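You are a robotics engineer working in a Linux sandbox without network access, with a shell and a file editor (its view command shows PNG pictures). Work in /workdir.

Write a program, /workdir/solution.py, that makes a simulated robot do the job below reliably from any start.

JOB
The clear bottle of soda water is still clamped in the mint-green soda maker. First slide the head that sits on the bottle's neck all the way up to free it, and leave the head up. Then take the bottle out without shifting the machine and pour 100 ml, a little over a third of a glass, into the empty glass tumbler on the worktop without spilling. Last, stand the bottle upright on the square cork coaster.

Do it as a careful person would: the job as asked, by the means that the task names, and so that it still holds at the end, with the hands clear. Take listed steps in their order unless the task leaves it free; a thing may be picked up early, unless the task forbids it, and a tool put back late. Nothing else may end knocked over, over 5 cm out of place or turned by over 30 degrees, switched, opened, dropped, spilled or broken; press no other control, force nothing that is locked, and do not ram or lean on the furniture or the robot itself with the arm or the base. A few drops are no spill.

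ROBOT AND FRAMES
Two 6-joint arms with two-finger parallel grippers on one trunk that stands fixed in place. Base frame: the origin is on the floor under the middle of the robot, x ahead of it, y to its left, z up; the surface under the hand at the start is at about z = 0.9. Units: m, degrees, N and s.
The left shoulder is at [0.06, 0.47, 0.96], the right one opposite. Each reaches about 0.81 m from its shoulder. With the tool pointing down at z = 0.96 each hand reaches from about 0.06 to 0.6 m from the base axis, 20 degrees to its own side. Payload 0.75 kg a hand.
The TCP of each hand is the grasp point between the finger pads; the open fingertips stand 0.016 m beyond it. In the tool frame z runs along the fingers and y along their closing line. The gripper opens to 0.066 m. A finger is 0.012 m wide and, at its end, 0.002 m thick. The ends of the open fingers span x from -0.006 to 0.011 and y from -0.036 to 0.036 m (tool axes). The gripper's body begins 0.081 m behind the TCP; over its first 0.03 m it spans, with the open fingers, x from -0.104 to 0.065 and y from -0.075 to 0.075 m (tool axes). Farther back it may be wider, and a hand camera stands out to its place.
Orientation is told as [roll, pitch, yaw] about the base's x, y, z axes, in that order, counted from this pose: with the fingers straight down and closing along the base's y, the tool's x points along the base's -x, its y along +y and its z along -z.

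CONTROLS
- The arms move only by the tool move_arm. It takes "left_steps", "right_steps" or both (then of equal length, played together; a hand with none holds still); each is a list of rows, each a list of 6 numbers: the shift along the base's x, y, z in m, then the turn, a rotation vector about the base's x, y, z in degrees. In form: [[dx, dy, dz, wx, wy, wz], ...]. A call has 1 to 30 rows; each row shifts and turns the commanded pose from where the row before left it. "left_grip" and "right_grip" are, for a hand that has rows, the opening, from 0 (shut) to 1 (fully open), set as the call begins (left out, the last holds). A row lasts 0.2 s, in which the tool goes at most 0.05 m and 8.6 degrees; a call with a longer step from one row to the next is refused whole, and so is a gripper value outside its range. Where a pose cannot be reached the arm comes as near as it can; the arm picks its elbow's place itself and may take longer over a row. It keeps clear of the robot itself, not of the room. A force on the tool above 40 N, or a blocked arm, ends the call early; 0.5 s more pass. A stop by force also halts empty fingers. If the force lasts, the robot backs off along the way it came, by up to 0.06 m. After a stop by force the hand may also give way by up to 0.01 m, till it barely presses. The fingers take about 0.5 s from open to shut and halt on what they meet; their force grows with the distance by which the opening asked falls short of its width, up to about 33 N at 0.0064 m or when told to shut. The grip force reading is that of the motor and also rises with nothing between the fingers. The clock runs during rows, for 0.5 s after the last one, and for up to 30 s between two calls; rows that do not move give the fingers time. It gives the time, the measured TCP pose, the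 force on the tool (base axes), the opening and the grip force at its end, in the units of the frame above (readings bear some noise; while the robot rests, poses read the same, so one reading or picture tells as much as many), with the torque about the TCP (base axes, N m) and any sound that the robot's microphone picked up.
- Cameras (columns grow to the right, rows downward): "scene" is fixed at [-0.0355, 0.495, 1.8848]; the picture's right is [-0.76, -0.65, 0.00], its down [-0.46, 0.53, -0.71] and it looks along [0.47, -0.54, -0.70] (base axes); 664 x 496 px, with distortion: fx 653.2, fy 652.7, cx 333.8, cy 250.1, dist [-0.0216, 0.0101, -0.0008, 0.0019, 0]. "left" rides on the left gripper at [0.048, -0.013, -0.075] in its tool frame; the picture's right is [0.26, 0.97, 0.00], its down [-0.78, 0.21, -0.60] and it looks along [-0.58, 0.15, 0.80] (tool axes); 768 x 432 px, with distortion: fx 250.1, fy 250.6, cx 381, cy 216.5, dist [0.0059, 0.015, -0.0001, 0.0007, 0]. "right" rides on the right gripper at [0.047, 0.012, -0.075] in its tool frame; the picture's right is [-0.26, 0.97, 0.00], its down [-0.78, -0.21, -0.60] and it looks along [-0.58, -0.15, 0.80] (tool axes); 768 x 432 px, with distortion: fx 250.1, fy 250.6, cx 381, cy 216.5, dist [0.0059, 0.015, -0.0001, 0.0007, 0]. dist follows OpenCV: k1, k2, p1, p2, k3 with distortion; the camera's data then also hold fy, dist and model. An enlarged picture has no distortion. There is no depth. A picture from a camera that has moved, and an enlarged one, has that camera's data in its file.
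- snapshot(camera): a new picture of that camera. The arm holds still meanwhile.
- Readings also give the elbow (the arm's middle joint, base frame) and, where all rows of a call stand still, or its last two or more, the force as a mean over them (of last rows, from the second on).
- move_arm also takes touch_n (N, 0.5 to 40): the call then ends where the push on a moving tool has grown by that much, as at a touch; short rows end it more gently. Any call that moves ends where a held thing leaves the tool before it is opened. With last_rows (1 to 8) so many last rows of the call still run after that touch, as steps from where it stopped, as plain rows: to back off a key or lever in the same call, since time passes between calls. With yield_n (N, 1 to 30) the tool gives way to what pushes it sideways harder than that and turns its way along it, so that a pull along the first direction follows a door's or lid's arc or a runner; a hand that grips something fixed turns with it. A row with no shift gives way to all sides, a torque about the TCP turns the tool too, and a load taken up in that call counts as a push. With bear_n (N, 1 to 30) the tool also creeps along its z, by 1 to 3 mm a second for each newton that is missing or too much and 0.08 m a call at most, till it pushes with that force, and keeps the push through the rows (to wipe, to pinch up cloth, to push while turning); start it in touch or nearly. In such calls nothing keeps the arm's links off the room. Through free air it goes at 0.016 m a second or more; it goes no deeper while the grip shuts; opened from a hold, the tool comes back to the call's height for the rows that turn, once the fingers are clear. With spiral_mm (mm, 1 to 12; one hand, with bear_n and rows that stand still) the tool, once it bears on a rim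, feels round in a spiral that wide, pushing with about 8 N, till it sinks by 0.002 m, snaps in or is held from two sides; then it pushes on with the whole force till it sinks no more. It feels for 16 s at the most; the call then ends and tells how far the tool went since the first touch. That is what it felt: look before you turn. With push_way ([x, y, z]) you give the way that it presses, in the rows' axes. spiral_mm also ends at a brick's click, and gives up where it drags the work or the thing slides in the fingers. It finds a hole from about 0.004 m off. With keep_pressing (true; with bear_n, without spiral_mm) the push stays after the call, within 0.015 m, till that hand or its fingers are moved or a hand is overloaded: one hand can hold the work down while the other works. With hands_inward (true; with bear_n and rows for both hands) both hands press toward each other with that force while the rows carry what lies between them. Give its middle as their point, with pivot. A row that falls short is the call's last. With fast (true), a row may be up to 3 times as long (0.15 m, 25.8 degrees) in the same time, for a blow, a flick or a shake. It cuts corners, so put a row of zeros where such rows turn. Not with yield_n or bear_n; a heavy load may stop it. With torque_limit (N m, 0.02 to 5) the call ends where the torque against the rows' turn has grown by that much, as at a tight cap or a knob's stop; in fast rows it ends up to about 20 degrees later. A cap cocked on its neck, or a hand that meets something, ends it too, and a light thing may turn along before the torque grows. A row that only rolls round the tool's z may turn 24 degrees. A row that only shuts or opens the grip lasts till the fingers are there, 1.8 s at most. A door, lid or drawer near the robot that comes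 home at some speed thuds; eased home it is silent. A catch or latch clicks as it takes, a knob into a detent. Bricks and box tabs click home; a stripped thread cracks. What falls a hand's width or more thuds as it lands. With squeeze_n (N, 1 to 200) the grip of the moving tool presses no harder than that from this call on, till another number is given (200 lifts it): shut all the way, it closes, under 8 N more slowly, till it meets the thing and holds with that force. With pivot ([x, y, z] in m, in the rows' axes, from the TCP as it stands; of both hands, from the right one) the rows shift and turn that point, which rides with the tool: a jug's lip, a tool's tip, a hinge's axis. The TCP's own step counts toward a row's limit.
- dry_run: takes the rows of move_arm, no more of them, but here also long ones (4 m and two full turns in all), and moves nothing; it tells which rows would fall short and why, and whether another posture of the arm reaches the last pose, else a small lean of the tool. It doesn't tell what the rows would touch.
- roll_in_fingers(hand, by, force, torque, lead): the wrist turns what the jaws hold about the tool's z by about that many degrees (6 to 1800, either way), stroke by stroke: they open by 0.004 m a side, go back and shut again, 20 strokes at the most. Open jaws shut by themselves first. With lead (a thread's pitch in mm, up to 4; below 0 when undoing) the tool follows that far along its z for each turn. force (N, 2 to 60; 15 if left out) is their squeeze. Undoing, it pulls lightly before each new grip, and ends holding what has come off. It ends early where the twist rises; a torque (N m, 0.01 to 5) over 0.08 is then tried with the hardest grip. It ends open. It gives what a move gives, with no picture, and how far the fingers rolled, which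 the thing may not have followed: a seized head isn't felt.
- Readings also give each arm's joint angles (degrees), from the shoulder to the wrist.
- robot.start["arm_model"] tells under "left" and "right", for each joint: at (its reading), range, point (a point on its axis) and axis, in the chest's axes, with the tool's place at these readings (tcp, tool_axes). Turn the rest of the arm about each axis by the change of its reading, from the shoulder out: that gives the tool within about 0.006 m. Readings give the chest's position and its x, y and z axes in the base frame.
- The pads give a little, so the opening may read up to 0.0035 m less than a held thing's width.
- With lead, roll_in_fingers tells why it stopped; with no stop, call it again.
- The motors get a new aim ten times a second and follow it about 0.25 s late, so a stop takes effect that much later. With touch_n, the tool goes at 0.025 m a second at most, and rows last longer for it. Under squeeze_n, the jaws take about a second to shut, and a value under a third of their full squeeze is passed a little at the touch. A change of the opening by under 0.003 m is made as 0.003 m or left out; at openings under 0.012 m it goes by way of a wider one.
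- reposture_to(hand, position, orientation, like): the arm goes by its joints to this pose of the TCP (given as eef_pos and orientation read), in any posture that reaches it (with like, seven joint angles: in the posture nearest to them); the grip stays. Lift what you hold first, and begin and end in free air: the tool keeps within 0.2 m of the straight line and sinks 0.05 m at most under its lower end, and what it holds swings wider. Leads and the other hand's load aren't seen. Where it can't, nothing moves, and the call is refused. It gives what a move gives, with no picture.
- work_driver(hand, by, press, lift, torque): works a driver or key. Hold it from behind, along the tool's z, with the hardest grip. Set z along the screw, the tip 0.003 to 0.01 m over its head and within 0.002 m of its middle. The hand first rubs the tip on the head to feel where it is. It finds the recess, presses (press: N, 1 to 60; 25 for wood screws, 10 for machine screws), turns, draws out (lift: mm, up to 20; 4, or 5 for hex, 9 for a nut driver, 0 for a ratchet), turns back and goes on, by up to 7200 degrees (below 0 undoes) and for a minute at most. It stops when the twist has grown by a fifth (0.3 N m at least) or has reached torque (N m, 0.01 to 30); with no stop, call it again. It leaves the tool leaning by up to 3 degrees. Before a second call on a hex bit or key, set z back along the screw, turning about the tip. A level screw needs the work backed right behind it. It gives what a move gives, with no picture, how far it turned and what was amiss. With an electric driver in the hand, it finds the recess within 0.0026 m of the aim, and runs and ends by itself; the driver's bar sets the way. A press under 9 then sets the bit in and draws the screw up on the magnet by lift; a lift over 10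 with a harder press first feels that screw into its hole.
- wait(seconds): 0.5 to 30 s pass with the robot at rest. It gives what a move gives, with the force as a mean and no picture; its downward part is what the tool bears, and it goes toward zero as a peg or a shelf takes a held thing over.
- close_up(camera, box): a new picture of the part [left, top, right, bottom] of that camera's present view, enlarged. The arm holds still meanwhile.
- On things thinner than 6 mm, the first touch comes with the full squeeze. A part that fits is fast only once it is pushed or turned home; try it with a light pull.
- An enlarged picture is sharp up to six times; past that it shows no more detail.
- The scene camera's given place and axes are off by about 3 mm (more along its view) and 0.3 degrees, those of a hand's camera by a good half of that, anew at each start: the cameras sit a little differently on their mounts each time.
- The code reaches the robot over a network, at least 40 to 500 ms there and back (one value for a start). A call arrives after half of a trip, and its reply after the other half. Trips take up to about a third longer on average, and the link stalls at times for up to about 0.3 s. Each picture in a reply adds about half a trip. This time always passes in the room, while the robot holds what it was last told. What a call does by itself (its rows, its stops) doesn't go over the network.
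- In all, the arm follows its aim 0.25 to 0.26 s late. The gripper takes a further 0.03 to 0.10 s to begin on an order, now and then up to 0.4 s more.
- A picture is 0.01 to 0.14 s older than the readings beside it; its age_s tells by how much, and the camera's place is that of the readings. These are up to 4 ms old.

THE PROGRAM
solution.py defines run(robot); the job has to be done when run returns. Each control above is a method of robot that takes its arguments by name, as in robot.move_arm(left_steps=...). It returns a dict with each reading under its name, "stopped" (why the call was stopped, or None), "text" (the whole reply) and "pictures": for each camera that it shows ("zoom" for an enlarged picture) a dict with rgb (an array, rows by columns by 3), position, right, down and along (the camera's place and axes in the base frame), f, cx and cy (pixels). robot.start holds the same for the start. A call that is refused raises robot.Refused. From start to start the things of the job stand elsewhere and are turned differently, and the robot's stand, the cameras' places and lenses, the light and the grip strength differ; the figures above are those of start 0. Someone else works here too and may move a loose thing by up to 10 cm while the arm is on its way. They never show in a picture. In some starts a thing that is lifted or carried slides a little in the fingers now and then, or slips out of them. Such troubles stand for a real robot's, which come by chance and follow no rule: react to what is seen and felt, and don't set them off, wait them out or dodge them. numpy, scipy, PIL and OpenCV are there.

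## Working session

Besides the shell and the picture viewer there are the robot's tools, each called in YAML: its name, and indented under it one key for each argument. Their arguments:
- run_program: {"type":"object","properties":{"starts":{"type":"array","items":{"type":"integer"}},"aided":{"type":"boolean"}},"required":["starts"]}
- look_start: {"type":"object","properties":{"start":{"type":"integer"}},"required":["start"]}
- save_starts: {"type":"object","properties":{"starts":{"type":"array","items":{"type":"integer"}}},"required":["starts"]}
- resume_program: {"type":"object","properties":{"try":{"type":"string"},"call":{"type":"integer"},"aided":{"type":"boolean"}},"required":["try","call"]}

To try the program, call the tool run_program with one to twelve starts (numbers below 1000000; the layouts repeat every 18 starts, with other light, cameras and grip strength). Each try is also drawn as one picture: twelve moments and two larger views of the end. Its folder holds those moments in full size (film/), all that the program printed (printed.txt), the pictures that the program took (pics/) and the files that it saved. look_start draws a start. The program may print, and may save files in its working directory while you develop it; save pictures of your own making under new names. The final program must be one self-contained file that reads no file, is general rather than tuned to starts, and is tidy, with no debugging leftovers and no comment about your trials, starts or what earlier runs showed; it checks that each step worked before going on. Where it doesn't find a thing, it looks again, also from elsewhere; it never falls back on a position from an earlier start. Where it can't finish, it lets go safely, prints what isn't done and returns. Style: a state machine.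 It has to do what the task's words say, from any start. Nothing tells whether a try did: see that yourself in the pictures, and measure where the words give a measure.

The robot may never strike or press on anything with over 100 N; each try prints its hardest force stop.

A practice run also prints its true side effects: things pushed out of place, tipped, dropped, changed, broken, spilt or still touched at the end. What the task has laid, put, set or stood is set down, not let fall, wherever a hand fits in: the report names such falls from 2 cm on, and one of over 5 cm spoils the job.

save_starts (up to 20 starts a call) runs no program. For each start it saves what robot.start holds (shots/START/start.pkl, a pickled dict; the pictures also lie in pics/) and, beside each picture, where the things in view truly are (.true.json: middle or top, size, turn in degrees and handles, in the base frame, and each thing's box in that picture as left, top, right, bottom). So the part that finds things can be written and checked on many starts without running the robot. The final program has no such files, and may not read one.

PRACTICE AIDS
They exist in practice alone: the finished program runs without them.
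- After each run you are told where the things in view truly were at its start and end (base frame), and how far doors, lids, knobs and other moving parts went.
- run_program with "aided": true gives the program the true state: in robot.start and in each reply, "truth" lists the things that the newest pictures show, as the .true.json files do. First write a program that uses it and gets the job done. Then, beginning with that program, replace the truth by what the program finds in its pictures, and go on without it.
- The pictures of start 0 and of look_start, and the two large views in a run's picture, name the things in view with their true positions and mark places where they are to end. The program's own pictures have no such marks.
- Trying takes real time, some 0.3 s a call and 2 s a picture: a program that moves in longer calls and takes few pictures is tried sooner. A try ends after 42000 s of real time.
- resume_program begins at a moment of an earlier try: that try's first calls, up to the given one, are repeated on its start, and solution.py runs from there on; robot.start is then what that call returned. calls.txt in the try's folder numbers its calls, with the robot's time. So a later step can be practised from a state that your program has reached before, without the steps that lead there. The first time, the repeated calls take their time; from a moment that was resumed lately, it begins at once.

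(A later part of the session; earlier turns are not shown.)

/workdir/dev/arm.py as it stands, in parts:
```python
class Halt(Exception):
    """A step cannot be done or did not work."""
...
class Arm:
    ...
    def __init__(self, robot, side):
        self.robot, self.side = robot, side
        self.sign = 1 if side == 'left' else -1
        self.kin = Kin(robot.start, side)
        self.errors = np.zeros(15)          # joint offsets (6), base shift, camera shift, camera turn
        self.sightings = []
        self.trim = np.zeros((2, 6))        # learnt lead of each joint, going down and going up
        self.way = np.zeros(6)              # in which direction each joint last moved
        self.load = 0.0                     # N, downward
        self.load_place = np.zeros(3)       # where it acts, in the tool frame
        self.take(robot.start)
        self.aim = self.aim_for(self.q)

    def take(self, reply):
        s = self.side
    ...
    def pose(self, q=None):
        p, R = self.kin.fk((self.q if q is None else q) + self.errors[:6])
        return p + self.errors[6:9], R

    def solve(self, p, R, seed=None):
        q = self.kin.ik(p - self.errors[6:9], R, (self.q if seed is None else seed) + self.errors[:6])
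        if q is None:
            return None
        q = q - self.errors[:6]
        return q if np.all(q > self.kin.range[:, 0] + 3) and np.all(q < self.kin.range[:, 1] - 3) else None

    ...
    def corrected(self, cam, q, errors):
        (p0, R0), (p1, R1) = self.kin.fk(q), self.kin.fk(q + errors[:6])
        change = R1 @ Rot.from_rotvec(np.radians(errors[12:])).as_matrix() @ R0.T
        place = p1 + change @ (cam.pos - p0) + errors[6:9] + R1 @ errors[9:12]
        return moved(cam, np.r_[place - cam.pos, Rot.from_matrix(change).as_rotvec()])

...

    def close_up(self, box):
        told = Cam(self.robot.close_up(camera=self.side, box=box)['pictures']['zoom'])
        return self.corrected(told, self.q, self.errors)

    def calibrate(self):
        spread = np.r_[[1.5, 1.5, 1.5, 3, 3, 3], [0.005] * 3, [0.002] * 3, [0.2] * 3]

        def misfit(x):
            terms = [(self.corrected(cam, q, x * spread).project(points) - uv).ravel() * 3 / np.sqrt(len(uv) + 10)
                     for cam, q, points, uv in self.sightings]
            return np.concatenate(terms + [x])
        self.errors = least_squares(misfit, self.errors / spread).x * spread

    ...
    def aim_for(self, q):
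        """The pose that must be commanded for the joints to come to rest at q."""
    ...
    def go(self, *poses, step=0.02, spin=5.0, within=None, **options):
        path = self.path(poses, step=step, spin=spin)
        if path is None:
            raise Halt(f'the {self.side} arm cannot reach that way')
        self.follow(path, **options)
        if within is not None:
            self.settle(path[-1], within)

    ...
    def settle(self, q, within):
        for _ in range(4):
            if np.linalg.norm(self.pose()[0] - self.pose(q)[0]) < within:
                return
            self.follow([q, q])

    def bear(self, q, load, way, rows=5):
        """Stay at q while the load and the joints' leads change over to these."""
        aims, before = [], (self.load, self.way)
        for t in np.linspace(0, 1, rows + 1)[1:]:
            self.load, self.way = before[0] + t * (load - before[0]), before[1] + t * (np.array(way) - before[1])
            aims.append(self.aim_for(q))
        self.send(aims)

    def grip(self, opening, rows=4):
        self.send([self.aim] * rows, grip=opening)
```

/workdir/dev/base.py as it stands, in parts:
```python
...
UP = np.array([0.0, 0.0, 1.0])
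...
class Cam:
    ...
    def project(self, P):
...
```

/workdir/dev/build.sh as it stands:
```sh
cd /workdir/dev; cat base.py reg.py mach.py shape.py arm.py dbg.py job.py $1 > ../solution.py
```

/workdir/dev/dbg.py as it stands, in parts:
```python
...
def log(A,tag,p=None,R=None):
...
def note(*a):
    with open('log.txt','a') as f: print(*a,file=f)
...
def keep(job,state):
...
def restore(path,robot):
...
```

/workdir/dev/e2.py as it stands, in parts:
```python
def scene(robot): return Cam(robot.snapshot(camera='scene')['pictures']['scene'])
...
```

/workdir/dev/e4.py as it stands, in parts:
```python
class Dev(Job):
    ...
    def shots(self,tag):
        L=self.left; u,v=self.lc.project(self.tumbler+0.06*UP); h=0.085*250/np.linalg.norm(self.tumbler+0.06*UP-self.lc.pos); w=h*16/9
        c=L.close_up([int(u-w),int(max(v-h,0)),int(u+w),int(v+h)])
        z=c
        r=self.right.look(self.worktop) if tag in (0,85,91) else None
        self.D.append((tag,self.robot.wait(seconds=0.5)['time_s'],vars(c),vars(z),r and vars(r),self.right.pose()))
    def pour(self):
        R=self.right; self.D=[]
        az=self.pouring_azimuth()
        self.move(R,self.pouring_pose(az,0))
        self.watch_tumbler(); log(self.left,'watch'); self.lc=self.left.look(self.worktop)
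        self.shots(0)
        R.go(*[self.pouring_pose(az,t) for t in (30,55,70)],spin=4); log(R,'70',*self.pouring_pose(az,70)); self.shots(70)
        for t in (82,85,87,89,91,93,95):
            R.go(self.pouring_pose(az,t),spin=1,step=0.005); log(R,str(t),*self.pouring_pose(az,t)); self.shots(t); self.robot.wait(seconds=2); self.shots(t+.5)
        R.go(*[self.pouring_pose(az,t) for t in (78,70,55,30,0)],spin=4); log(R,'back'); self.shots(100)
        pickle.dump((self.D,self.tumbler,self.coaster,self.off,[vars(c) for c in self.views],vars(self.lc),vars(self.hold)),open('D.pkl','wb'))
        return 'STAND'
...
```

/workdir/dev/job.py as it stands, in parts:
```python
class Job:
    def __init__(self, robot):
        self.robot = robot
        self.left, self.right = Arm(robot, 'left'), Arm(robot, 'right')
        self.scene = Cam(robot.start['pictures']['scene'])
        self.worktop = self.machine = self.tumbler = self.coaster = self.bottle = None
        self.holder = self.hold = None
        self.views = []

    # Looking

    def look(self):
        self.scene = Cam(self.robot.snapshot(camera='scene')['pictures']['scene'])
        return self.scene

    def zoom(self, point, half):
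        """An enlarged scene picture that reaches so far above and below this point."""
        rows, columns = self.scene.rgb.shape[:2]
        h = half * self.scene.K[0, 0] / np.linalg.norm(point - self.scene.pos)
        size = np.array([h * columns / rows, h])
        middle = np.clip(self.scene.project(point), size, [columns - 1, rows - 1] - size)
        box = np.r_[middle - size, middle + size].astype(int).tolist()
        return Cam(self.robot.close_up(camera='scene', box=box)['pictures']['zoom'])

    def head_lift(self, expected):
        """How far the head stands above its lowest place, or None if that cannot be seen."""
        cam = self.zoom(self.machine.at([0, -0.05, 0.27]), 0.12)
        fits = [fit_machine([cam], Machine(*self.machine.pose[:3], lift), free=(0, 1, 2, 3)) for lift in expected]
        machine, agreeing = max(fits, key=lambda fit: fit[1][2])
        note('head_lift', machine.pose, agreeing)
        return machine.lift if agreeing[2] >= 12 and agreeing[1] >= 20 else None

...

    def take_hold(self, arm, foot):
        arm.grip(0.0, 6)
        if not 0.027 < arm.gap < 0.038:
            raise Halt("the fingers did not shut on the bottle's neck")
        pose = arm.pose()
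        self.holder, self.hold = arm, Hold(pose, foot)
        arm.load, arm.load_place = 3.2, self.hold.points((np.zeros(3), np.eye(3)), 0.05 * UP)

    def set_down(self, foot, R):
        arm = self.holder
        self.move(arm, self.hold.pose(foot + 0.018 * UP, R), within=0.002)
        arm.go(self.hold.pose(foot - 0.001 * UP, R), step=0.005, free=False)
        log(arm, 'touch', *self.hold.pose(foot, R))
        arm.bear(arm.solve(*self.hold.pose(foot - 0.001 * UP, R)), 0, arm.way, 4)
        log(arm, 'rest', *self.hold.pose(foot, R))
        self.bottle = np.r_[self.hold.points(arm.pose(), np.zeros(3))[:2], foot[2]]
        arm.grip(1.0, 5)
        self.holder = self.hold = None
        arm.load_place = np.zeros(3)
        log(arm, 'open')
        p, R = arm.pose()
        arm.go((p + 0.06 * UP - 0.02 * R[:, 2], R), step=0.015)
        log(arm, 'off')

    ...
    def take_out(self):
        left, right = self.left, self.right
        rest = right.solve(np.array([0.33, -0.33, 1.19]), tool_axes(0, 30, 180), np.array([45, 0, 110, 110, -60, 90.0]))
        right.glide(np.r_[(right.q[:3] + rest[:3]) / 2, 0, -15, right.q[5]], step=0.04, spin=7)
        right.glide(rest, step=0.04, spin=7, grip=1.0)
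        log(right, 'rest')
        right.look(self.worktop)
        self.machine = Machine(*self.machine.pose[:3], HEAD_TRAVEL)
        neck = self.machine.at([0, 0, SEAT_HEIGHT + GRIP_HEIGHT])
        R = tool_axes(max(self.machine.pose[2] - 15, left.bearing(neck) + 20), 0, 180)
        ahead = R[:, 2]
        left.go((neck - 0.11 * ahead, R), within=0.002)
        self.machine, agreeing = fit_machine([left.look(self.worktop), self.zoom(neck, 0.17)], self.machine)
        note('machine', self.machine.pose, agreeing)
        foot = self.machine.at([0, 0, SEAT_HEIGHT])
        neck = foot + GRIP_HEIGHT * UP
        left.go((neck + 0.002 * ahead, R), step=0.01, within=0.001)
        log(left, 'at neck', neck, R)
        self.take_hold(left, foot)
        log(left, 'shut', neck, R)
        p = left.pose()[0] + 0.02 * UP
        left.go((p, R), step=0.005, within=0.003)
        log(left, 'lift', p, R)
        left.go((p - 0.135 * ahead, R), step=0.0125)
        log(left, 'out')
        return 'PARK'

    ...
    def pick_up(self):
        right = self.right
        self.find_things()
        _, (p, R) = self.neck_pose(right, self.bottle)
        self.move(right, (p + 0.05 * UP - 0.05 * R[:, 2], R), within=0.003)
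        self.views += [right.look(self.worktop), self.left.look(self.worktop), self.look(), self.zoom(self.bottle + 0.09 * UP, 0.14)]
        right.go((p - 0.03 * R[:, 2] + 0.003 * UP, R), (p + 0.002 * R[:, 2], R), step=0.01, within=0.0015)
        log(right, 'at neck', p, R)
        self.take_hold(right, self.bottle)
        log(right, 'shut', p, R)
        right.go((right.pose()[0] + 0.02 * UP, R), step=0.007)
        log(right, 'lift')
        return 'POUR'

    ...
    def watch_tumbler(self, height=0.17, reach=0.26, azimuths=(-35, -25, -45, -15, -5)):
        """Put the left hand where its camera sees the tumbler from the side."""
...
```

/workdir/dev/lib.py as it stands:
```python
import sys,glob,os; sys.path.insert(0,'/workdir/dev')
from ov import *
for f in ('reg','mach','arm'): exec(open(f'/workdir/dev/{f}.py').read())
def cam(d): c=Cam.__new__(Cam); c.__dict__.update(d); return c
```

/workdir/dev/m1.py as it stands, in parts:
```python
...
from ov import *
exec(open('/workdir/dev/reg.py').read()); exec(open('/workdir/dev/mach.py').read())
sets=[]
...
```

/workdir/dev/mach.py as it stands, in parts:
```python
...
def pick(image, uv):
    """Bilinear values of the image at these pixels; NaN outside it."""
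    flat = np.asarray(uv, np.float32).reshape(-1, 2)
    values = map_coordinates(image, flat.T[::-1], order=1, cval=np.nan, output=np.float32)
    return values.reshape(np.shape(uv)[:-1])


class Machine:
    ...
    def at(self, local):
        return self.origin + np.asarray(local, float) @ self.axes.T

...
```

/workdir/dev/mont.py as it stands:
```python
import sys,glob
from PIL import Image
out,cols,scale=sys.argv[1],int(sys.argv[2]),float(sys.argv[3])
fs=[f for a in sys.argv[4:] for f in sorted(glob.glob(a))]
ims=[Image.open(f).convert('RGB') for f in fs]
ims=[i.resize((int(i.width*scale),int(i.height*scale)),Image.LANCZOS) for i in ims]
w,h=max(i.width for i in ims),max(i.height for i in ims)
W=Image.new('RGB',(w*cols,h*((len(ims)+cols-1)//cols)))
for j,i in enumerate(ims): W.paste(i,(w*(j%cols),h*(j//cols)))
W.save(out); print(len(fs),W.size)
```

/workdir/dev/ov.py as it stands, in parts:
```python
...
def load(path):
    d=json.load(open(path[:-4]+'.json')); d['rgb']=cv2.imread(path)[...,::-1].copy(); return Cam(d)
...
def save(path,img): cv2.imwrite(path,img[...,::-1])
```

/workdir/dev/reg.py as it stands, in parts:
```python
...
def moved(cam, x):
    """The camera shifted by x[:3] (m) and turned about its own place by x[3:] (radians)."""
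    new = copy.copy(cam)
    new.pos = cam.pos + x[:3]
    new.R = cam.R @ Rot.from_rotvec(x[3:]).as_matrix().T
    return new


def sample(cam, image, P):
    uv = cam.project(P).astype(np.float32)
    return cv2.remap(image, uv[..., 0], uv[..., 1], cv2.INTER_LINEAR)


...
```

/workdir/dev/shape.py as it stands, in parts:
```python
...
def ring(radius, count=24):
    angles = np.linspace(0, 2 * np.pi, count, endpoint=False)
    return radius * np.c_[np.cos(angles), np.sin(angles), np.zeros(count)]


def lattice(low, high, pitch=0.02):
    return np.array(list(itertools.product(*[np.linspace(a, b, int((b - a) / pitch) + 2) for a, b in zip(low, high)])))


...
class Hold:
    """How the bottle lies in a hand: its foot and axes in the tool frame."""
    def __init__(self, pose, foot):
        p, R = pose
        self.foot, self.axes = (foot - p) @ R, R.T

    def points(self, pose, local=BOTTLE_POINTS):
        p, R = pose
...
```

```bash
cd /workdir && ls runs/017_start0/film; cat runs/017_start0/printed.txt | head; python3 dev/mont.py pics/a.png 2 0.9 runs/017_start0/pics/057_left.png runs/017_start0/pics/058_zoom.png $(ls runs/017_start0/film/*.png | tail -2)
```

```text
00_0s.png
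01_9s.png
02_15s.png
03_27s.png
04_41s.png
05_51s.png
06_62s.png
07_67s.png
08_80s.png
09_94s.png
10_100s.png
11_110s.png
Traceback (most recent call last):
  File "solution.py", line 966, in run
    keep(job,state); state=getattr(job,state.lower())()
                           ~~~~~~~~~~~~~~~~~~~~~~~~~~^^
  File "solution.py", line 858, in take_out
    left.go((p - 0.135 * ahead, R), step=0.0125)
4 (1382, 896)
```

View /workdir/pics/a.png

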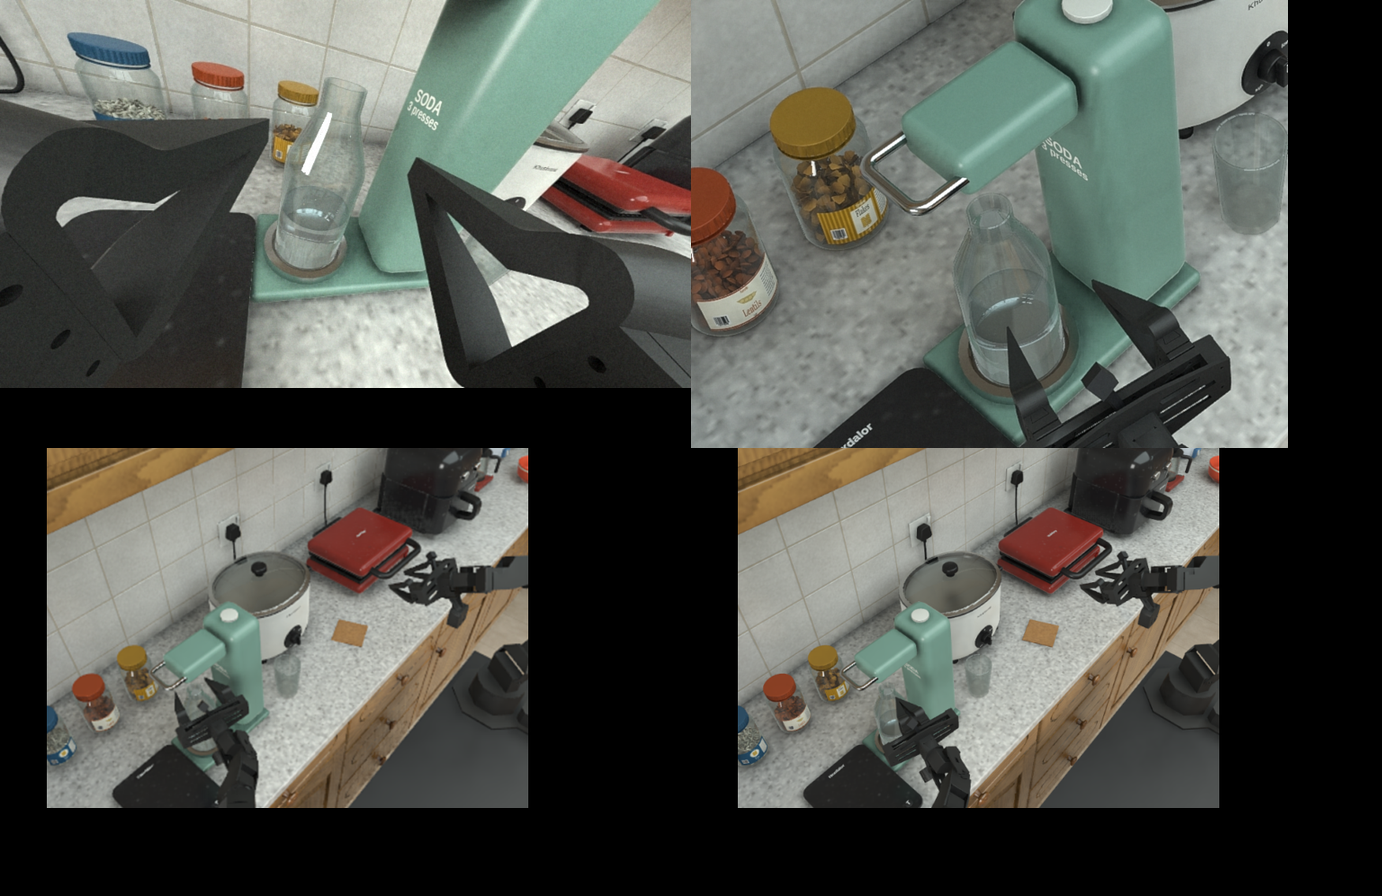

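```bash
cd /workdir && cat > dev/e5.py <<'E'
class Dev(Job):
    pass
def run(robot):
    job,state=restore('/workdir/runs/017_start0/state_TAKE_OUT.pkl',robot)
    L=job.left; n=job.machine.at([0,0,0.1915])
    r=job.robot.wait(seconds=0.5); L.take(r)
    L.aim=L.aim_for(L.q)
    log(L,'start')
    box=[280,60,500,240]
    L.close_up(box)
    L.grip(0.0,6); log(L,'shut'); note(L.reply['left_gripper_force']); L.close_up(box)
    p,R=L.pose(); L.load=3.2
    for dz in (0.004,0.008,0.012,0.02):
        L.go((p+dz*UP,R),step=0.005); log(L,'lift'); note(L.reply['left_gripper_force'])
    L.close_up(box); L.look(job.worktop)
    L.go((p+0.02*UP-0.135*R[:,2],R),step=0.0125); log(L,'out'); L.close_up(box); L.look(job.worktop)
E
sh dev/build.sh e5.py
```

```text
(no output)
```

resume_program:
  try: "017_start0"
  call: 50
  aided: true

```text
start 0: the program ran to its end; ended at 117 s after 13 calls; force stops 0; side effects: soda bottle is still touched; picture: runs/018_start0/film.png
truly, at the start (base frame, m): soda maker head middle [0.511, 0.15, 1.139], slid to 0.055 (shut 0.0, open 0.055); soda bottle middle [0.511, 0.165, 1.01], turned 90.0 degrees; tumbler middle [0.472, -0.082, 0.95], turned -30.0 degrees; cork coaster middle [0.47, -0.357, 0.902], turned 23.0 degrees; kitchen scale tare button middle [0.374, 0.255, 0.919], slid to -0.0 (shut 0.0, open 0.002); kitchen scale middle [0.46, 0.31, 0.909], turned -90.0 degrees; stand mixer beater middle [0.55, 0.7, 1.031], turned to 0.0 degrees (shut 0.0, open 180.0); mixer bowl middle [0.55, 0.682, 1.016], turned -90.0 degrees; stand mixer head middle [0.631, 0.7, 1.186], turned to -0.0 degrees (shut 0.0, open 50.0); slow cooker heat dial middle [0.543, -0.2, 0.952], turned to 210.0 degrees (shut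 210.0, open 0.0); sandwich press plate middle [0.643, -0.65, 0.993], turned to -0.0 degrees (shut 0.0, open 100.0); sandwich press switch middle [0.529, -0.76, 0.928], turned to -7.0 degrees (shut -7.0, open 7.0)
truly, at the end (base frame, m): soda maker head middle [0.513, 0.15, 1.194], slid to 0.0001 (shut 0.0, open 0.055); soda bottle middle [0.384, 0.195, 1.018], turned 90.0 degrees; tumbler middle [0.472, -0.082, 0.95], turned -30.0 degrees; cork coaster middle [0.47, -0.357, 0.902], turned 23.0 degrees; soda maker middle [0.512, 0.115, 1.065], turned 180.0 degrees; kitchen scale tare button middle [0.374, 0.255, 0.919], slid to -0.0 (shut 0.0, open 0.002); soda gas button middle [0.512, 0.05, 1.234], slid to -0.0 (shut 0.0, open 0.003); kitchen scale middle [0.46, 0.31, 0.909], turned -90.0 degrees; slow cooker heat dial middle [0.543, -0.2, 0.952], turned to 210.0 degrees (shut 210.0, open 0.0); lid middle [0.75, 0.17, 1.034], turned -90.0 degrees; slow cooker lid middle [0.673, -0.2, 1.105], turned -90.0 degrees; lid middle [0.75, 0.29, 1.034], turned -90.0 degrees; napkin drawer middle [0.498, 0.09, 0.749], slid to 0.0 (shut 0.0, open 0.35); flakes jar middle [0.75, 0.17, 0.969], turned -90.0 degrees; lentils jar middle [0.75, 0.29, 0.969], turned -90.0 degrees; lid middle [0.75, 0.41, 1.034], turned -90.0 degrees
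truly, parts that move: soda maker head slides from 0 (shut) to 55 (open) mm: 55 at the start, -0 to 55 on the way, 0.1 at the end; kitchen scale tare button slides from 0 (shut) to 2 (open) mm: -0 at the start, -0 to -0 on the way, -0 at the end; stand mixer beater turns from 0 (shut) to 180 (open) degrees: 0 at the start, 0 to 0 on the way, 0 at the end; stand mixer head turns from 0 (shut) to 50 (open) degrees: -0 at the start, -0 to -0 on the way, -0 at the end; slow cooker heat dial turns from 210 (shut) to 0 (open) degrees: 210 at the start, 210 to 210 on the way, 210 at the end; sandwich press plate turns from 0 (shut) to 100 (open) degrees: -0 at the start, -0 to -0 on the way, -0 at the end; sandwich press switch turns from -7 (shut) to 7 (open) degrees: -7 at the start, -7 to -7 on the way, -7 at the end; soda gas button slides from 0 (shut) to 3 (open) mm: -0 at the start, -0 to -0 on the way, -0 at the end
```

```bash
cd /workdir && d=$(ls -d runs/* | tail -1); echo $d; cut -c1-220 $d/log.txt; ls $d/pics/*.png | tail -7;  python3 dev/mont.py pics/a.png 3 0.75 $(ls $d/pics/*.png | tail -6)
```

```text
runs/018_start0
start: t=104.4 p=[0.5149 0.1613 1.0923] q=[  46.   11.  110. -135.   43.  -40.] gap=0.066 F=[-9. 10. -1.] head=0.0 [0.513, 0.15, 1.194] B=[0.513, 0.165, 1.01] tilt=0
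shut: t=106.7 p=[0.5154 0.1604 1.0918] q=[  46.   11.  110. -135.   43.  -40.] gap=0.031 F=[-7.  8.  0.] head=0.0001 [0.513, 0.15, 1.194] B=[0.513, 0.163, 1.011] tilt=0
33.0
lift: t=107.7 p=[0.5172 0.1577 1.0951] q=[  46.   11.  109. -134.   42.  -42.] gap=0.0307 F=[-10.   7.  -9.] head=0.0001 [0.513, 0.15, 1.194] B=[0.514, 0.161, 1.013] tilt=1
32.2
lift: t=109.3 p=[0.5176 0.1575 1.0982] q=[  46.   11.  109. -133.   42.  -42.] gap=0.0295 F=[ 5. -4. -0.] head=0.0001 [0.513, 0.15, 1.194] B=[0.512, 0.161, 1.011] tilt=0
33.3
lift: t=110.3 p=[0.517  0.1574 1.0977] q=[  46.   11.  109. -133.   41.  -42.] gap=0.0295 F=[ 6. -5. -1.] head=0.0001 [0.513, 0.15, 1.194] B=[0.512, 0.161, 1.011] tilt=0
33.2
lift: t=112.1 p=[0.5173 0.1569 1.1073] q=[  46.   10.  108. -131.   40.  -45.] gap=0.0295 F=[ -2.  -1. -15.] head=0.0001 [0.513, 0.15, 1.194] B=[0.512, 0.161, 1.021] tilt=0
33.2
out: t=116.3 p=[0.3878 0.1916 1.1051] q=[  61.   -8.  131. -122.   53.  -48.] gap=0.0293 F=[ 10. -15.  -5.] head=0.0001 [0.513, 0.15, 1.194] B=[0.384, 0.195, 1.018] tilt=2
runs/018_start0/pics/068_zoom.png
runs/018_start0/pics/071_zoom.png
runs/018_start0/pics/076_zoom.png
runs/018_start0/pics/077_left.png
runs/018_start0/pics/080_zoom.png
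runs/018_start0/pics/081_left.png
6 (1728, 652)
```

View /workdir/pics/a.png

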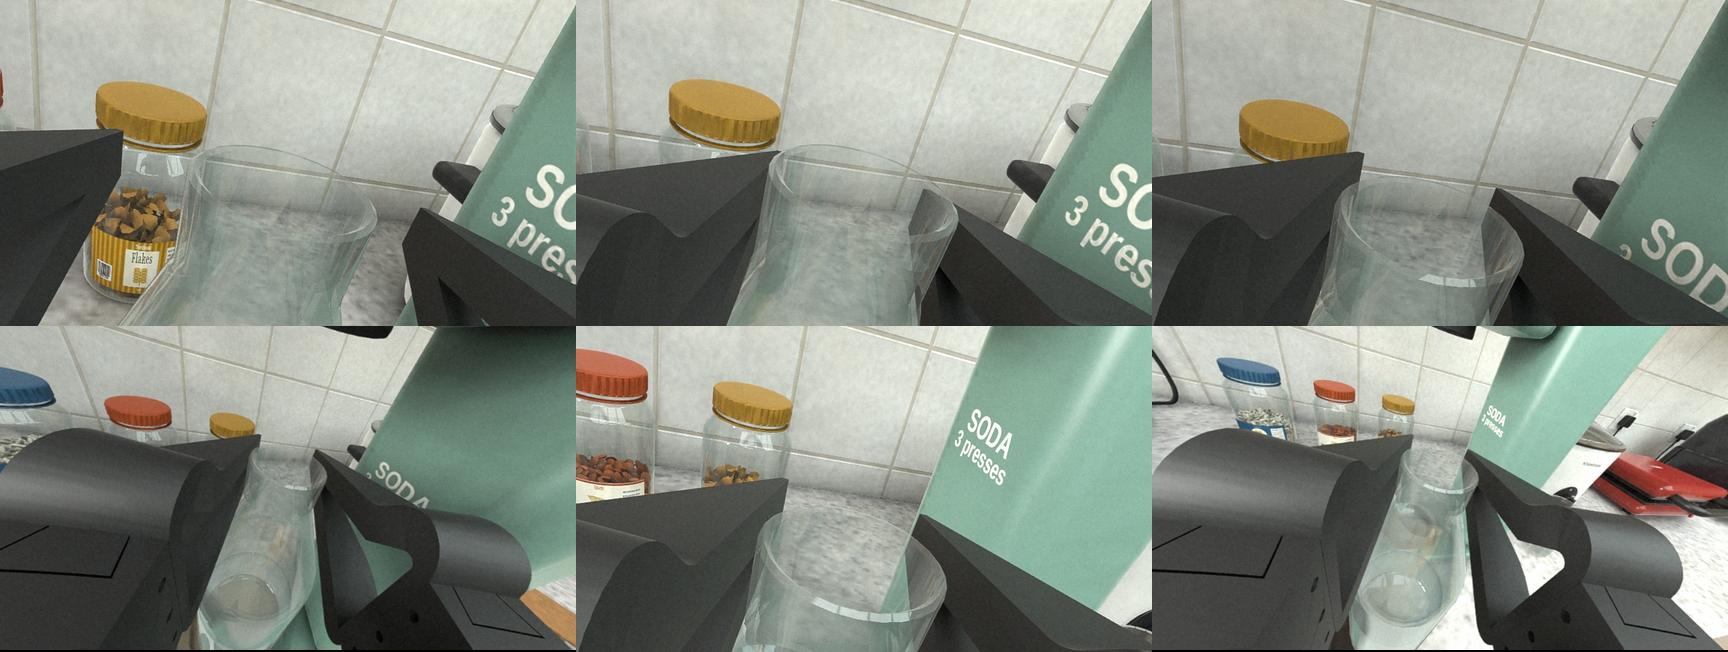

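```bash
cd /workdir && cat > dev/glass.py <<'E'


def gradients(cam, sigma):
    """The slopes of the picture's log brightness, to the right and downward."""
    level = np.log(cv2.GaussianBlur(cam.rgb.astype(np.float32).mean(2), (0, 0), sigma) + 25)
    return cv2.Sobel(level, cv2.CV_32F, 1, 0, scale=sigma / 8), cv2.Sobel(level, cv2.CV_32F, 0, 1, scale=sigma / 8)


def edge_strength(slopes, uv, typical=0.006):
    """How much the picture changes across these curves (..., points, 2) rather than along them, from -1 to 1."""
    along = np.gradient(uv, axis=-2)
    along /= np.linalg.norm(along, axis=-1, keepdims=True) + 1e-9
    gx, gy = pick(slopes[0], uv), pick(slopes[1], uv)
    across, lengthwise = gx * along[..., 1] - gy * along[..., 0], gx * along[..., 0] + gy * along[..., 1]
    return np.nan_to_num((across ** 2 - 2 * lengthwise ** 2).clip(-across ** 2 - lengthwise ** 2) / (gx ** 2 + gy ** 2 + typical ** 2))


def climb(score, start, spans, rounds=4, count=7):
    """The best point of a batch score, sought on ever finer grids; and its score."""
    best, spans = np.array(start, float), np.array(spans, float)
    for _ in range(rounds):
        points = best + np.array(list(itertools.product(*[np.linspace(-s, s, count) if s else [0] for s in spans])))
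        values = score(points)
        best, spans = points[values.argmax()], spans * 2.5 / (count - 1)
        count = 5
    return best, values.max()


def find_mouth(cam, pose):
    """The middle of the bottle's mouth between the fingers, in the tool frame, and how well its rim shows."""
    p, R = pose
    slopes = gradients(cam, 1.3)
    rims = np.array([ring(radius, 72)[:, [2, 0, 1]] for radius in (0.0173, 0.0153)])

    def score(middles):
        return edge_strength(slopes, cam.project(p + (middles[:, None, None] + rims) @ R.T)).mean((1, 2))
    grid = lattice((-0.004, -0.003, -0.012), (0.021, 0.003, 0.01), 0.0008)
    coarse = np.concatenate([score(part) for part in np.array_split(grid, 8)])
    return climb(score, grid[coarse.argmax()], [0.0008] * 3, 2, 5)
E
sed -i "s/('reg','mach','arm')/('reg','mach','shape','glass','arm')/" dev/lib.py; sed -i 's/shape.py arm.py/shape.py glass.py arm.py/' dev/build.sh
cat > dev/t7.py <<'E'
exec(open('/workdir/dev/lib.py').read())
ims=[]
for n in ('068','071','076','080'):
    c=load(f'runs/018_start0/pics/{n}_zoom.png'); full=load('runs/018_start0/pics/077_left.png' if n!='080' else 'runs/018_start0/pics/081_left.png')
    # tool pose from camera mount
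    ref=load('runs/018_start0/pics/076_zoom.png'); f=load('runs/018_start0/pics/077_left.png')
    Rm=Rot.from_matrix(np.array([[0.26,0.97,0],[-0.78,0.21,-0.6],[-0.58,0.15,0.8]])).as_matrix()
    R=c.R.T@ref.R@f.R.T@Rm; p=c.pos-R@[0.048,-0.013,-0.075]
    t0=time.time(); m,s=find_mouth(c,(p,R)); print(n,m*1000,s,time.time()-t0)
    im=c.rgb.copy(); 
    for r in (0.0173,0.0153): 
        for u in c.project(p+(m+ring(r,36)[:,[2,0,1]])@R.T): cv2.circle(im,tuple(np.round(u).astype(int)),1,(255,0,0),-1)
    ims.append(im[150:,170:570])
save('pics/a.png',cv2.resize(np.vstack([np.hstack(ims[:2]),np.hstack(ims[2:])]),None,fx=1.5,fy=1.5))
E
python3 dev/t7.py
```

```text
068 [16.0625 -3.     -1.6714] 0.42161985456335244 0.3046257495880127
071 [15.0312 -1.1     0.2857] 0.3648783897996593 0.2666623592376709
076 [ 9.9125 -1.5    -3.9929] 0.5165890700327205 0.26099252700805664
080 [10.1625 -2.1    -6.6   ] 0.3773680281663419 0.26025938987731934
```

View /workdir/pics/a.png

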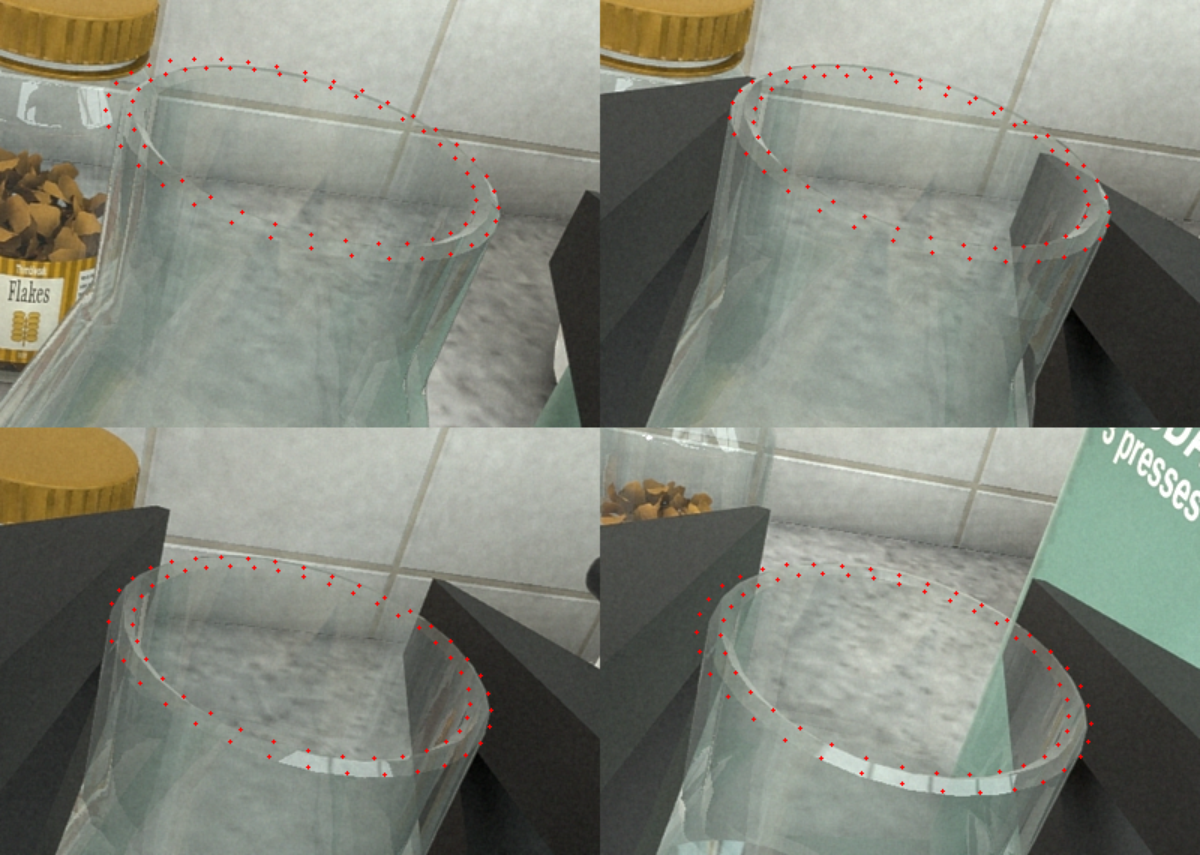

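```bash
cd /workdir && python3 - <<'E'
s=open('/workdir/dev/glass.py').read()
a=s.index('    grid = lattice((-0.004')
s=s[:a]+'''    grid = lattice((-0.002, -0.004, -0.012), (0.021, 0.004, 0.01), 0.0008)
    coarse = np.concatenate([score(part) for part in np.array_split(grid, 8)])
    return max((climb(score, grid[i], [0.0006] * 3, 2, 5) for i in np.argsort(-coarse)[:25]), key=lambda fit: fit[1])
'''
open('/workdir/dev/glass.py','w').write(s)

s=open('/workdir/dev/job.py').read()
a=s.index('    def take_hold(self'); b=s.index('    def set_down(self')
s=s[:a]+'''    def see_mouth(self, arm):
        """Where the bottle's mouth is in this hand's tool frame, or None."""
        cam = arm.close_up_of(arm.pose()[0] + arm.pose()[1] @ [0.009, 0, 0], 0.024)
        mouth, score = find_mouth(cam, arm.pose())
        note('mouth', (mouth * 1000).round(1), round(score, 2), arm.gap)
        self.mouths.append((vars(cam), arm.pose(), arm.gap, arm.reply.get('truth')))
        return mouth if score > 0.25 else None

    def take_hold(self, arm, foot):
        arm.grip(0.0, 6)
        if not 0.027 < arm.gap < 0.038:
            raise Halt("the fingers did not shut on the bottle's neck")
        pose = arm.pose()
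        self.holder, self.hold = arm, Hold(pose, foot)
        self.hold.gap, self.hold.mouth = arm.gap, self.see_mouth(arm)
        arm.load, arm.load_place = 3.2, self.hold.points((np.zeros(3), np.eye(3)), 0.05 * UP)

    def slide(self):
        """How far the bottle has slid down in the fingers; the hold is brought up to date."""
        arm, hold = self.holder, self.hold
        if arm.gap < 0.02:
            raise Halt('the bottle has slipped out of the fingers')
        mouth = self.see_mouth(arm)
        if mouth is not None and hold.mouth is not None:
            slid = hold.mouth[0] - mouth[0]
        else:
            slid = 4 * (hold.gap - arm.gap)
        hold.foot = hold.foot - (slid - hold.slid) * hold.axes[:, 2]
        hold.slid = slid
        note('slide', slid, 4 * (hold.gap - arm.gap))
        return slid

    def let_go(self, foot, R):
        """Lower the bottle till it stands there, and open the fingers."""
        arm = self.holder
        arm.go(self.hold.pose(foot, R), step=0.005, free=False)
        log(arm, 'touch', *self.hold.pose(foot, R))
        arm.bear(arm.solve(*self.hold.pose(foot, R)), 0, arm.way, 4)
        log(arm, 'rest', *self.hold.pose(foot, R))
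        self.bottle = np.r_[self.hold.points(arm.pose(), np.zeros(3))[:2], foot[2]]
        arm.grip(1.0, 5)
        self.holder = self.hold = None
        arm.load_place = np.zeros(3)
        log(arm, 'open')

'''+s[b:]
a=s.index('        arm.go(self.hold.pose(foot - 0.001'); b=s.index('        p, R = arm.pose()\n        arm.go((p + 0.06')
s=s[:a]+'        self.slide()\n        self.let_go(foot, R)\n'+s[b:]
s=s.replace("        self.views = []\n","        self.views = []\n        self.mouths = []\n")
a=s.index("        left.go((neck + 0.002 * ahead, R)"); b=s.index("        left.go((p - 0.135 * ahead, R)")
s=s[:a]+'''        for _ in range(4):
            left.go((neck + 0.002 * ahead, R), step=0.01, within=0.001)
            log(left, 'at neck', neck, R)
            self.take_hold(left, foot)
            log(left, 'shut', neck, R)
            p = left.pose()[0] + 0.022 * UP
            left.go((p, R), step=0.005)
            log(left, 'lift', p, R)
            if self.slide() < 0.003:
                break
            self.let_go(foot, R)
'''+s[b:]
s=s.replace('''        right.go((p - 0.03 * R[:, 2] + 0.003 * UP, R), (p + 0.002 * R[:, 2], R), step=0.01, within=0.0015)
        log(right, 'at neck', p, R)
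        self.take_hold(right, self.bottle)
        log(right, 'shut', p, R)
        right.go((right.pose()[0] + 0.02 * UP, R), step=0.007)
        log(right, 'lift')
''','''        right.go((p - 0.03 * R[:, 2] + 0.003 * UP, R), step=0.015)
        foot = self.bottle
        for _ in range(4):
            right.go((p + 0.002 * R[:, 2], R), step=0.01, within=0.0015)
            log(right, 'at neck', p, R)
            self.take_hold(right, foot)
            log(right, 'shut', p, R)
            right.go((right.pose()[0] + 0.02 * UP, R), step=0.007)
            log(right, 'lift')
            if self.slide() < 0.003:
                break
            self.let_go(foot, R)
''')
open('/workdir/dev/job.py','w').write(s)
s=open('/workdir/dev/shape.py').read()
s=s.replace("        self.foot, self.axes = (foot - p) @ R, R.T\n","        self.foot, self.axes = (foot - p) @ R, R.T\n        self.slid = 0.0\n")
open('/workdir/dev/shape.py','w').write(s)
s=open('/workdir/dev/arm.py').read()
a=s.index('    def close_up(self, box)'); b=s.index('    def calibrate')
s=s[:a]+'''    def close_up_of(self, point, half):
        """An enlarged picture from the hand that reaches so far above and below this point."""
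        cam = self.corrected(self.camera, self.camera_q, self.errors)
        (p0, R0), (p1, R1) = self.pose(self.camera_q), self.pose()
        box = box_around(cam, p0 + R0 @ R1.T @ (point - p1), half)
        told = Cam(self.robot.close_up(camera=self.side, box=box)['pictures']['zoom'])
        return self.corrected(told, self.q, self.errors)

'''+s[b:]
s=s.replace("        self.aim = self.aim_for(self.q)\n","        self.aim = self.aim_for(self.q)\n        self.camera, self.camera_q = Cam(robot.start['pictures'][side]), self.q\n",1)
open('/workdir/dev/arm.py','w').write(s)
s=open('/workdir/dev/reg.py').read()
s=s.replace('''def sample(cam''','''def box_around(cam, point, half):
    """The part of the picture that reaches so far above and below this point."""
    rows, columns = cam.rgb.shape[:2]
    size = np.array([columns / rows, 1]) * min(half * cam.K[0, 0] / ((point - cam.pos) @ cam.R[2]), rows / 2 - 1)
    middle = np.clip(cam.project(point), size, [columns - 1, rows - 1] - size)
    return np.r_[middle - size, middle + size].astype(int).tolist()


def sample(cam''')
open('/workdir/dev/reg.py','w').write(s)
s=open('/workdir/dev/job.py').read()
a=s.index('        rows, columns = self.scene.rgb.shape'); b=s.index('    def head_lift')
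s=s[:a]+'''        return Cam(self.robot.close_up(camera='scene', box=box_around(self.scene, point, half))['pictures']['zoom'])

'''+s[b:]
open('/workdir/dev/job.py','w').write(s)
s=open('/workdir/dev/e4.py').read()
a=s.index("        L=self.left; u,v="); b=s.index("        z=c\n")
s=s[:a]+"        c=self.left.close_up_of(self.tumbler+0.075*UP,0.095)\n"+s[b:]
s=s.replace("        self.watch_tumbler();","        self.slide(); self.watch_tumbler();").replace("log(R,'back'); self.shots(100)","log(R,'back'); self.shots(100); self.slide(); self.views+=[self.left.look(self.worktop),self.zoom(R.pose()[0]-0.08*UP,0.14)]")
s=s.replace("        keep(job,state); state=getattr(job,state.lower())()\n","        keep(job,state); state=getattr(job,state.lower())()\n    job.views+=[job.look(),job.zoom(job.coaster+0.08*UP,0.14),job.right.look(job.worktop)]; keep(job,state)\n")
open('/workdir/dev/e4.py','w').write(s)
E
python3 dev/t7.py; sh dev/build.sh e4.py
```

```text
068 [13.6746 -1.3909  4.6893] 0.44620565601404255 0.5309920310974121
071 [14.1621 -0.4909  4.4982] 0.42501352127442754 0.5085980892181396
076 [ 9.8966 -1.5182 -3.9554] 0.5170657260714714 0.534487247467041
080 [10.9953 -1.0307 -8.0696] 0.4112530549953093 0.5466713905334473
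```

run_program:
  starts: [0,1]
  aided: true

```text
start 0: the program ran to its end; ended at 249 s after 154 calls; force stops 0; side effects: none; picture: runs/019_start0/film.png
truly, at the start (base frame, m): soda maker head middle [0.511, 0.15, 1.139], slid to 0.055 (shut 0.0, open 0.055); soda bottle middle [0.511, 0.165, 1.01], turned 90.0 degrees; tumbler middle [0.472, -0.082, 0.95], turned -30.0 degrees; cork coaster middle [0.47, -0.357, 0.902], turned 23.0 degrees; kitchen scale tare button middle [0.374, 0.255, 0.919], slid to -0.0 (shut 0.0, open 0.002); kitchen scale middle [0.46, 0.31, 0.909], turned -90.0 degrees; stand mixer beater middle [0.55, 0.7, 1.031], turned to 0.0 degrees (shut 0.0, open 180.0); mixer bowl middle [0.55, 0.682, 1.016], turned -90.0 degrees; stand mixer head middle [0.631, 0.7, 1.186], turned to -0.0 degrees (shut 0.0, open 50.0); slow cooker heat dial middle [0.543, -0.2, 0.952], turned to 210.0 degrees (shut 210.0, open 0.0); sandwich press plate middle [0.643, -0.65, 0.993], turned to -0.0 degrees (shut 0.0, open 100.0); sandwich press switch middle [0.529, -0.76, 0.928], turned to -7.0 degrees (shut -7.0, open 7.0)
truly, at the end (base frame, m): soda maker head middle [0.511, 0.15, 1.194], slid to 0.0001 (shut 0.0, open 0.055); soda bottle middle [0.469, -0.354, 0.999], turned 32.0 degrees; tumbler middle [0.472, -0.082, 0.95], turned -30.0 degrees; cork coaster middle [0.47, -0.357, 0.902], turned 22.0 degrees; soda maker middle [0.511, 0.115, 1.065], turned -180.0 degrees; kitchen scale tare button middle [0.374, 0.255, 0.919], slid to -0.0 (shut 0.0, open 0.002); slow cooker heat dial middle [0.543, -0.2, 0.952], turned to 210.0 degrees (shut 210.0, open 0.0); soda gas button middle [0.511, 0.05, 1.234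], slid to -0.0 (shut 0.0, open 0.003); slow cooker lid middle [0.673, -0.2, 1.105], turned -90.0 degrees; napkin drawer middle [0.498, 0.09, 0.749], slid to 0.0 (shut 0.0, open 0.35); kitchen scale middle [0.46, 0.31, 0.909], turned -90.0 degrees; slow cooker middle [0.673, -0.2, 0.99], turned -90.0 degrees; sandwich press plate middle [0.643, -0.65, 0.993], turned to -0.0 degrees (shut 0.0, open 100.0)
truly, parts that move: soda maker head slides from 0 (shut) to 55 (open) mm: 55 at the start, -0 to 55 on the way, 0.1 at the end; kitchen scale tare button slides from 0 (shut) to 2 (open) mm: -0 at the start, -0 to -0 on the way, -0 at the end; stand mixer beater turns from 0 (shut) to 180 (open) degrees: 0 at the start, 0 to 0 on the way, 0 at the end; stand mixer head turns from 0 (shut) to 50 (open) degrees: -0 at the start, -0 to -0 on the way, -0 at the end; slow cooker heat dial turns from 210 (shut) to 0 (open) degrees: 210 at the start, 210 to 210 on the way, 210 at the end; sandwich press plate turns from 0 (shut) to 100 (open) degrees: -0 at the start, -0 to -0 on the way, -0 at the end; sandwich press switch turns from -7 (shut) to 7 (open) degrees: -7 at the start, -7 to -7 on the way, -7 at the end; soda gas button slides from 0 (shut) to 3 (open) mm: -0 at the start, -0 to -0 on the way, -0 at the end

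start 1: the program ran to its end; ended at 241 s after 151 calls; force stops 0; side effects: none; picture: runs/019_start1/film.png
truly, at the start (base frame, m): soda maker head middle [0.511, 0.25, 1.139], slid to 0.055 (shut 0.0, open 0.055); soda bottle middle [0.511, 0.265, 1.01], turned 90.0 degrees; tumbler middle [0.343, 0.12, 0.95], turned -27.0 degrees; cork coaster middle [0.454, -0.231, 0.902], turned -60.0 degrees; kitchen scale tare button middle [0.374, 0.355, 0.919], slid to -0.0 (shut 0.0, open 0.002); kitchen scale middle [0.46, 0.41, 0.909], turned -90.0 degrees; sandwich press switch middle [0.529, -0.66, 0.928], turned to -7.0 degrees (shut -7.0, open 7.0); sandwich press plate middle [0.643, -0.55, 0.993], turned to -0.0 degrees (shut 0.0, open 100.0); soda gas button middle [0.511, 0.15, 1.234], slid to -0.0 (shut 0.0, open 0.003); soda maker middle [0.511, 0.215, 1.065], turned -180.0 degrees; sandwich press middle [0.666, -0.55, 0.934], turned -90.0 degrees; stand mixer beater middle [0.55, 0.8, 1.031], turned to 0.0 degrees (shut 0.0, open 180.0); mixer bowl middle [0.55, 0.782, 1.016], turned -90.0 degrees
truly, at the end (base frame, m): soda maker head middle [0.51, 0.252, 1.191], slid to 0.0026 (shut 0.0, open 0.055); soda bottle middle [0.449, -0.23, 0.999], turned 46.0 degrees; tumbler middle [0.343, 0.12, 0.95], turned -27.0 degrees; cork coaster middle [0.454, -0.231, 0.902], turned -60.0 degrees; kitchen scale tare button middle [0.374, 0.356, 0.919], slid to -0.0 (shut 0.0, open 0.002); slow cooker heat dial middle [0.543, -0.1, 0.952], turned to 210.0 degrees (shut 210.0, open 0.0); slow cooker lid middle [0.673, -0.1, 1.105], turned -90.0 degrees; soda maker middle [0.511, 0.216, 1.065], turned -179.0 degrees; kitchen scale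 middle [0.46, 0.411, 0.909], turned -89.0 degrees; slow cooker middle [0.673, -0.1, 0.99], turned -90.0 degrees; soda gas button middle [0.512, 0.151, 1.234], slid to -0.0 (shut 0.0, open 0.003); napkin drawer middle [0.498, 0.19, 0.749], slid to 0.0 (shut 0.0, open 0.35)
truly, parts that move: soda maker head slides from 0 (shut) to 55 (open) mm: 55 at the start, 2.5 to 55 on the way, 2.6 at the end; kitchen scale tare button slides from 0 (shut) to 2 (open) mm: -0 at the start, -0 to -0 on the way, -0 at the end; sandwich press switch turns from -7 (shut) to 7 (open) degrees: -7 at the start, -7 to -7 on the way, -7 at the end; sandwich press plate turns from 0 (shut) to 100 (open) degrees: -0 at the start, -0 to -0 on the way, -0 at the end; soda gas button slides from 0 (shut) to 3 (open) mm: -0 at the start, -0 to -0 on the way, -0 at the end; stand mixer beater turns from 0 (shut) to 180 (open) degrees: 0 at the start, 0 to 0 on the way, 0 at the end; slow cooker heat dial turns from 210 (shut) to 0 (open) degrees: 210 at the start, 210 to 210 on the way, 210 at the end; napkin drawer slides from 0 (shut) to 350 (open) mm: 0 at the start, 0 to 0 on the way, 0 at the end
```

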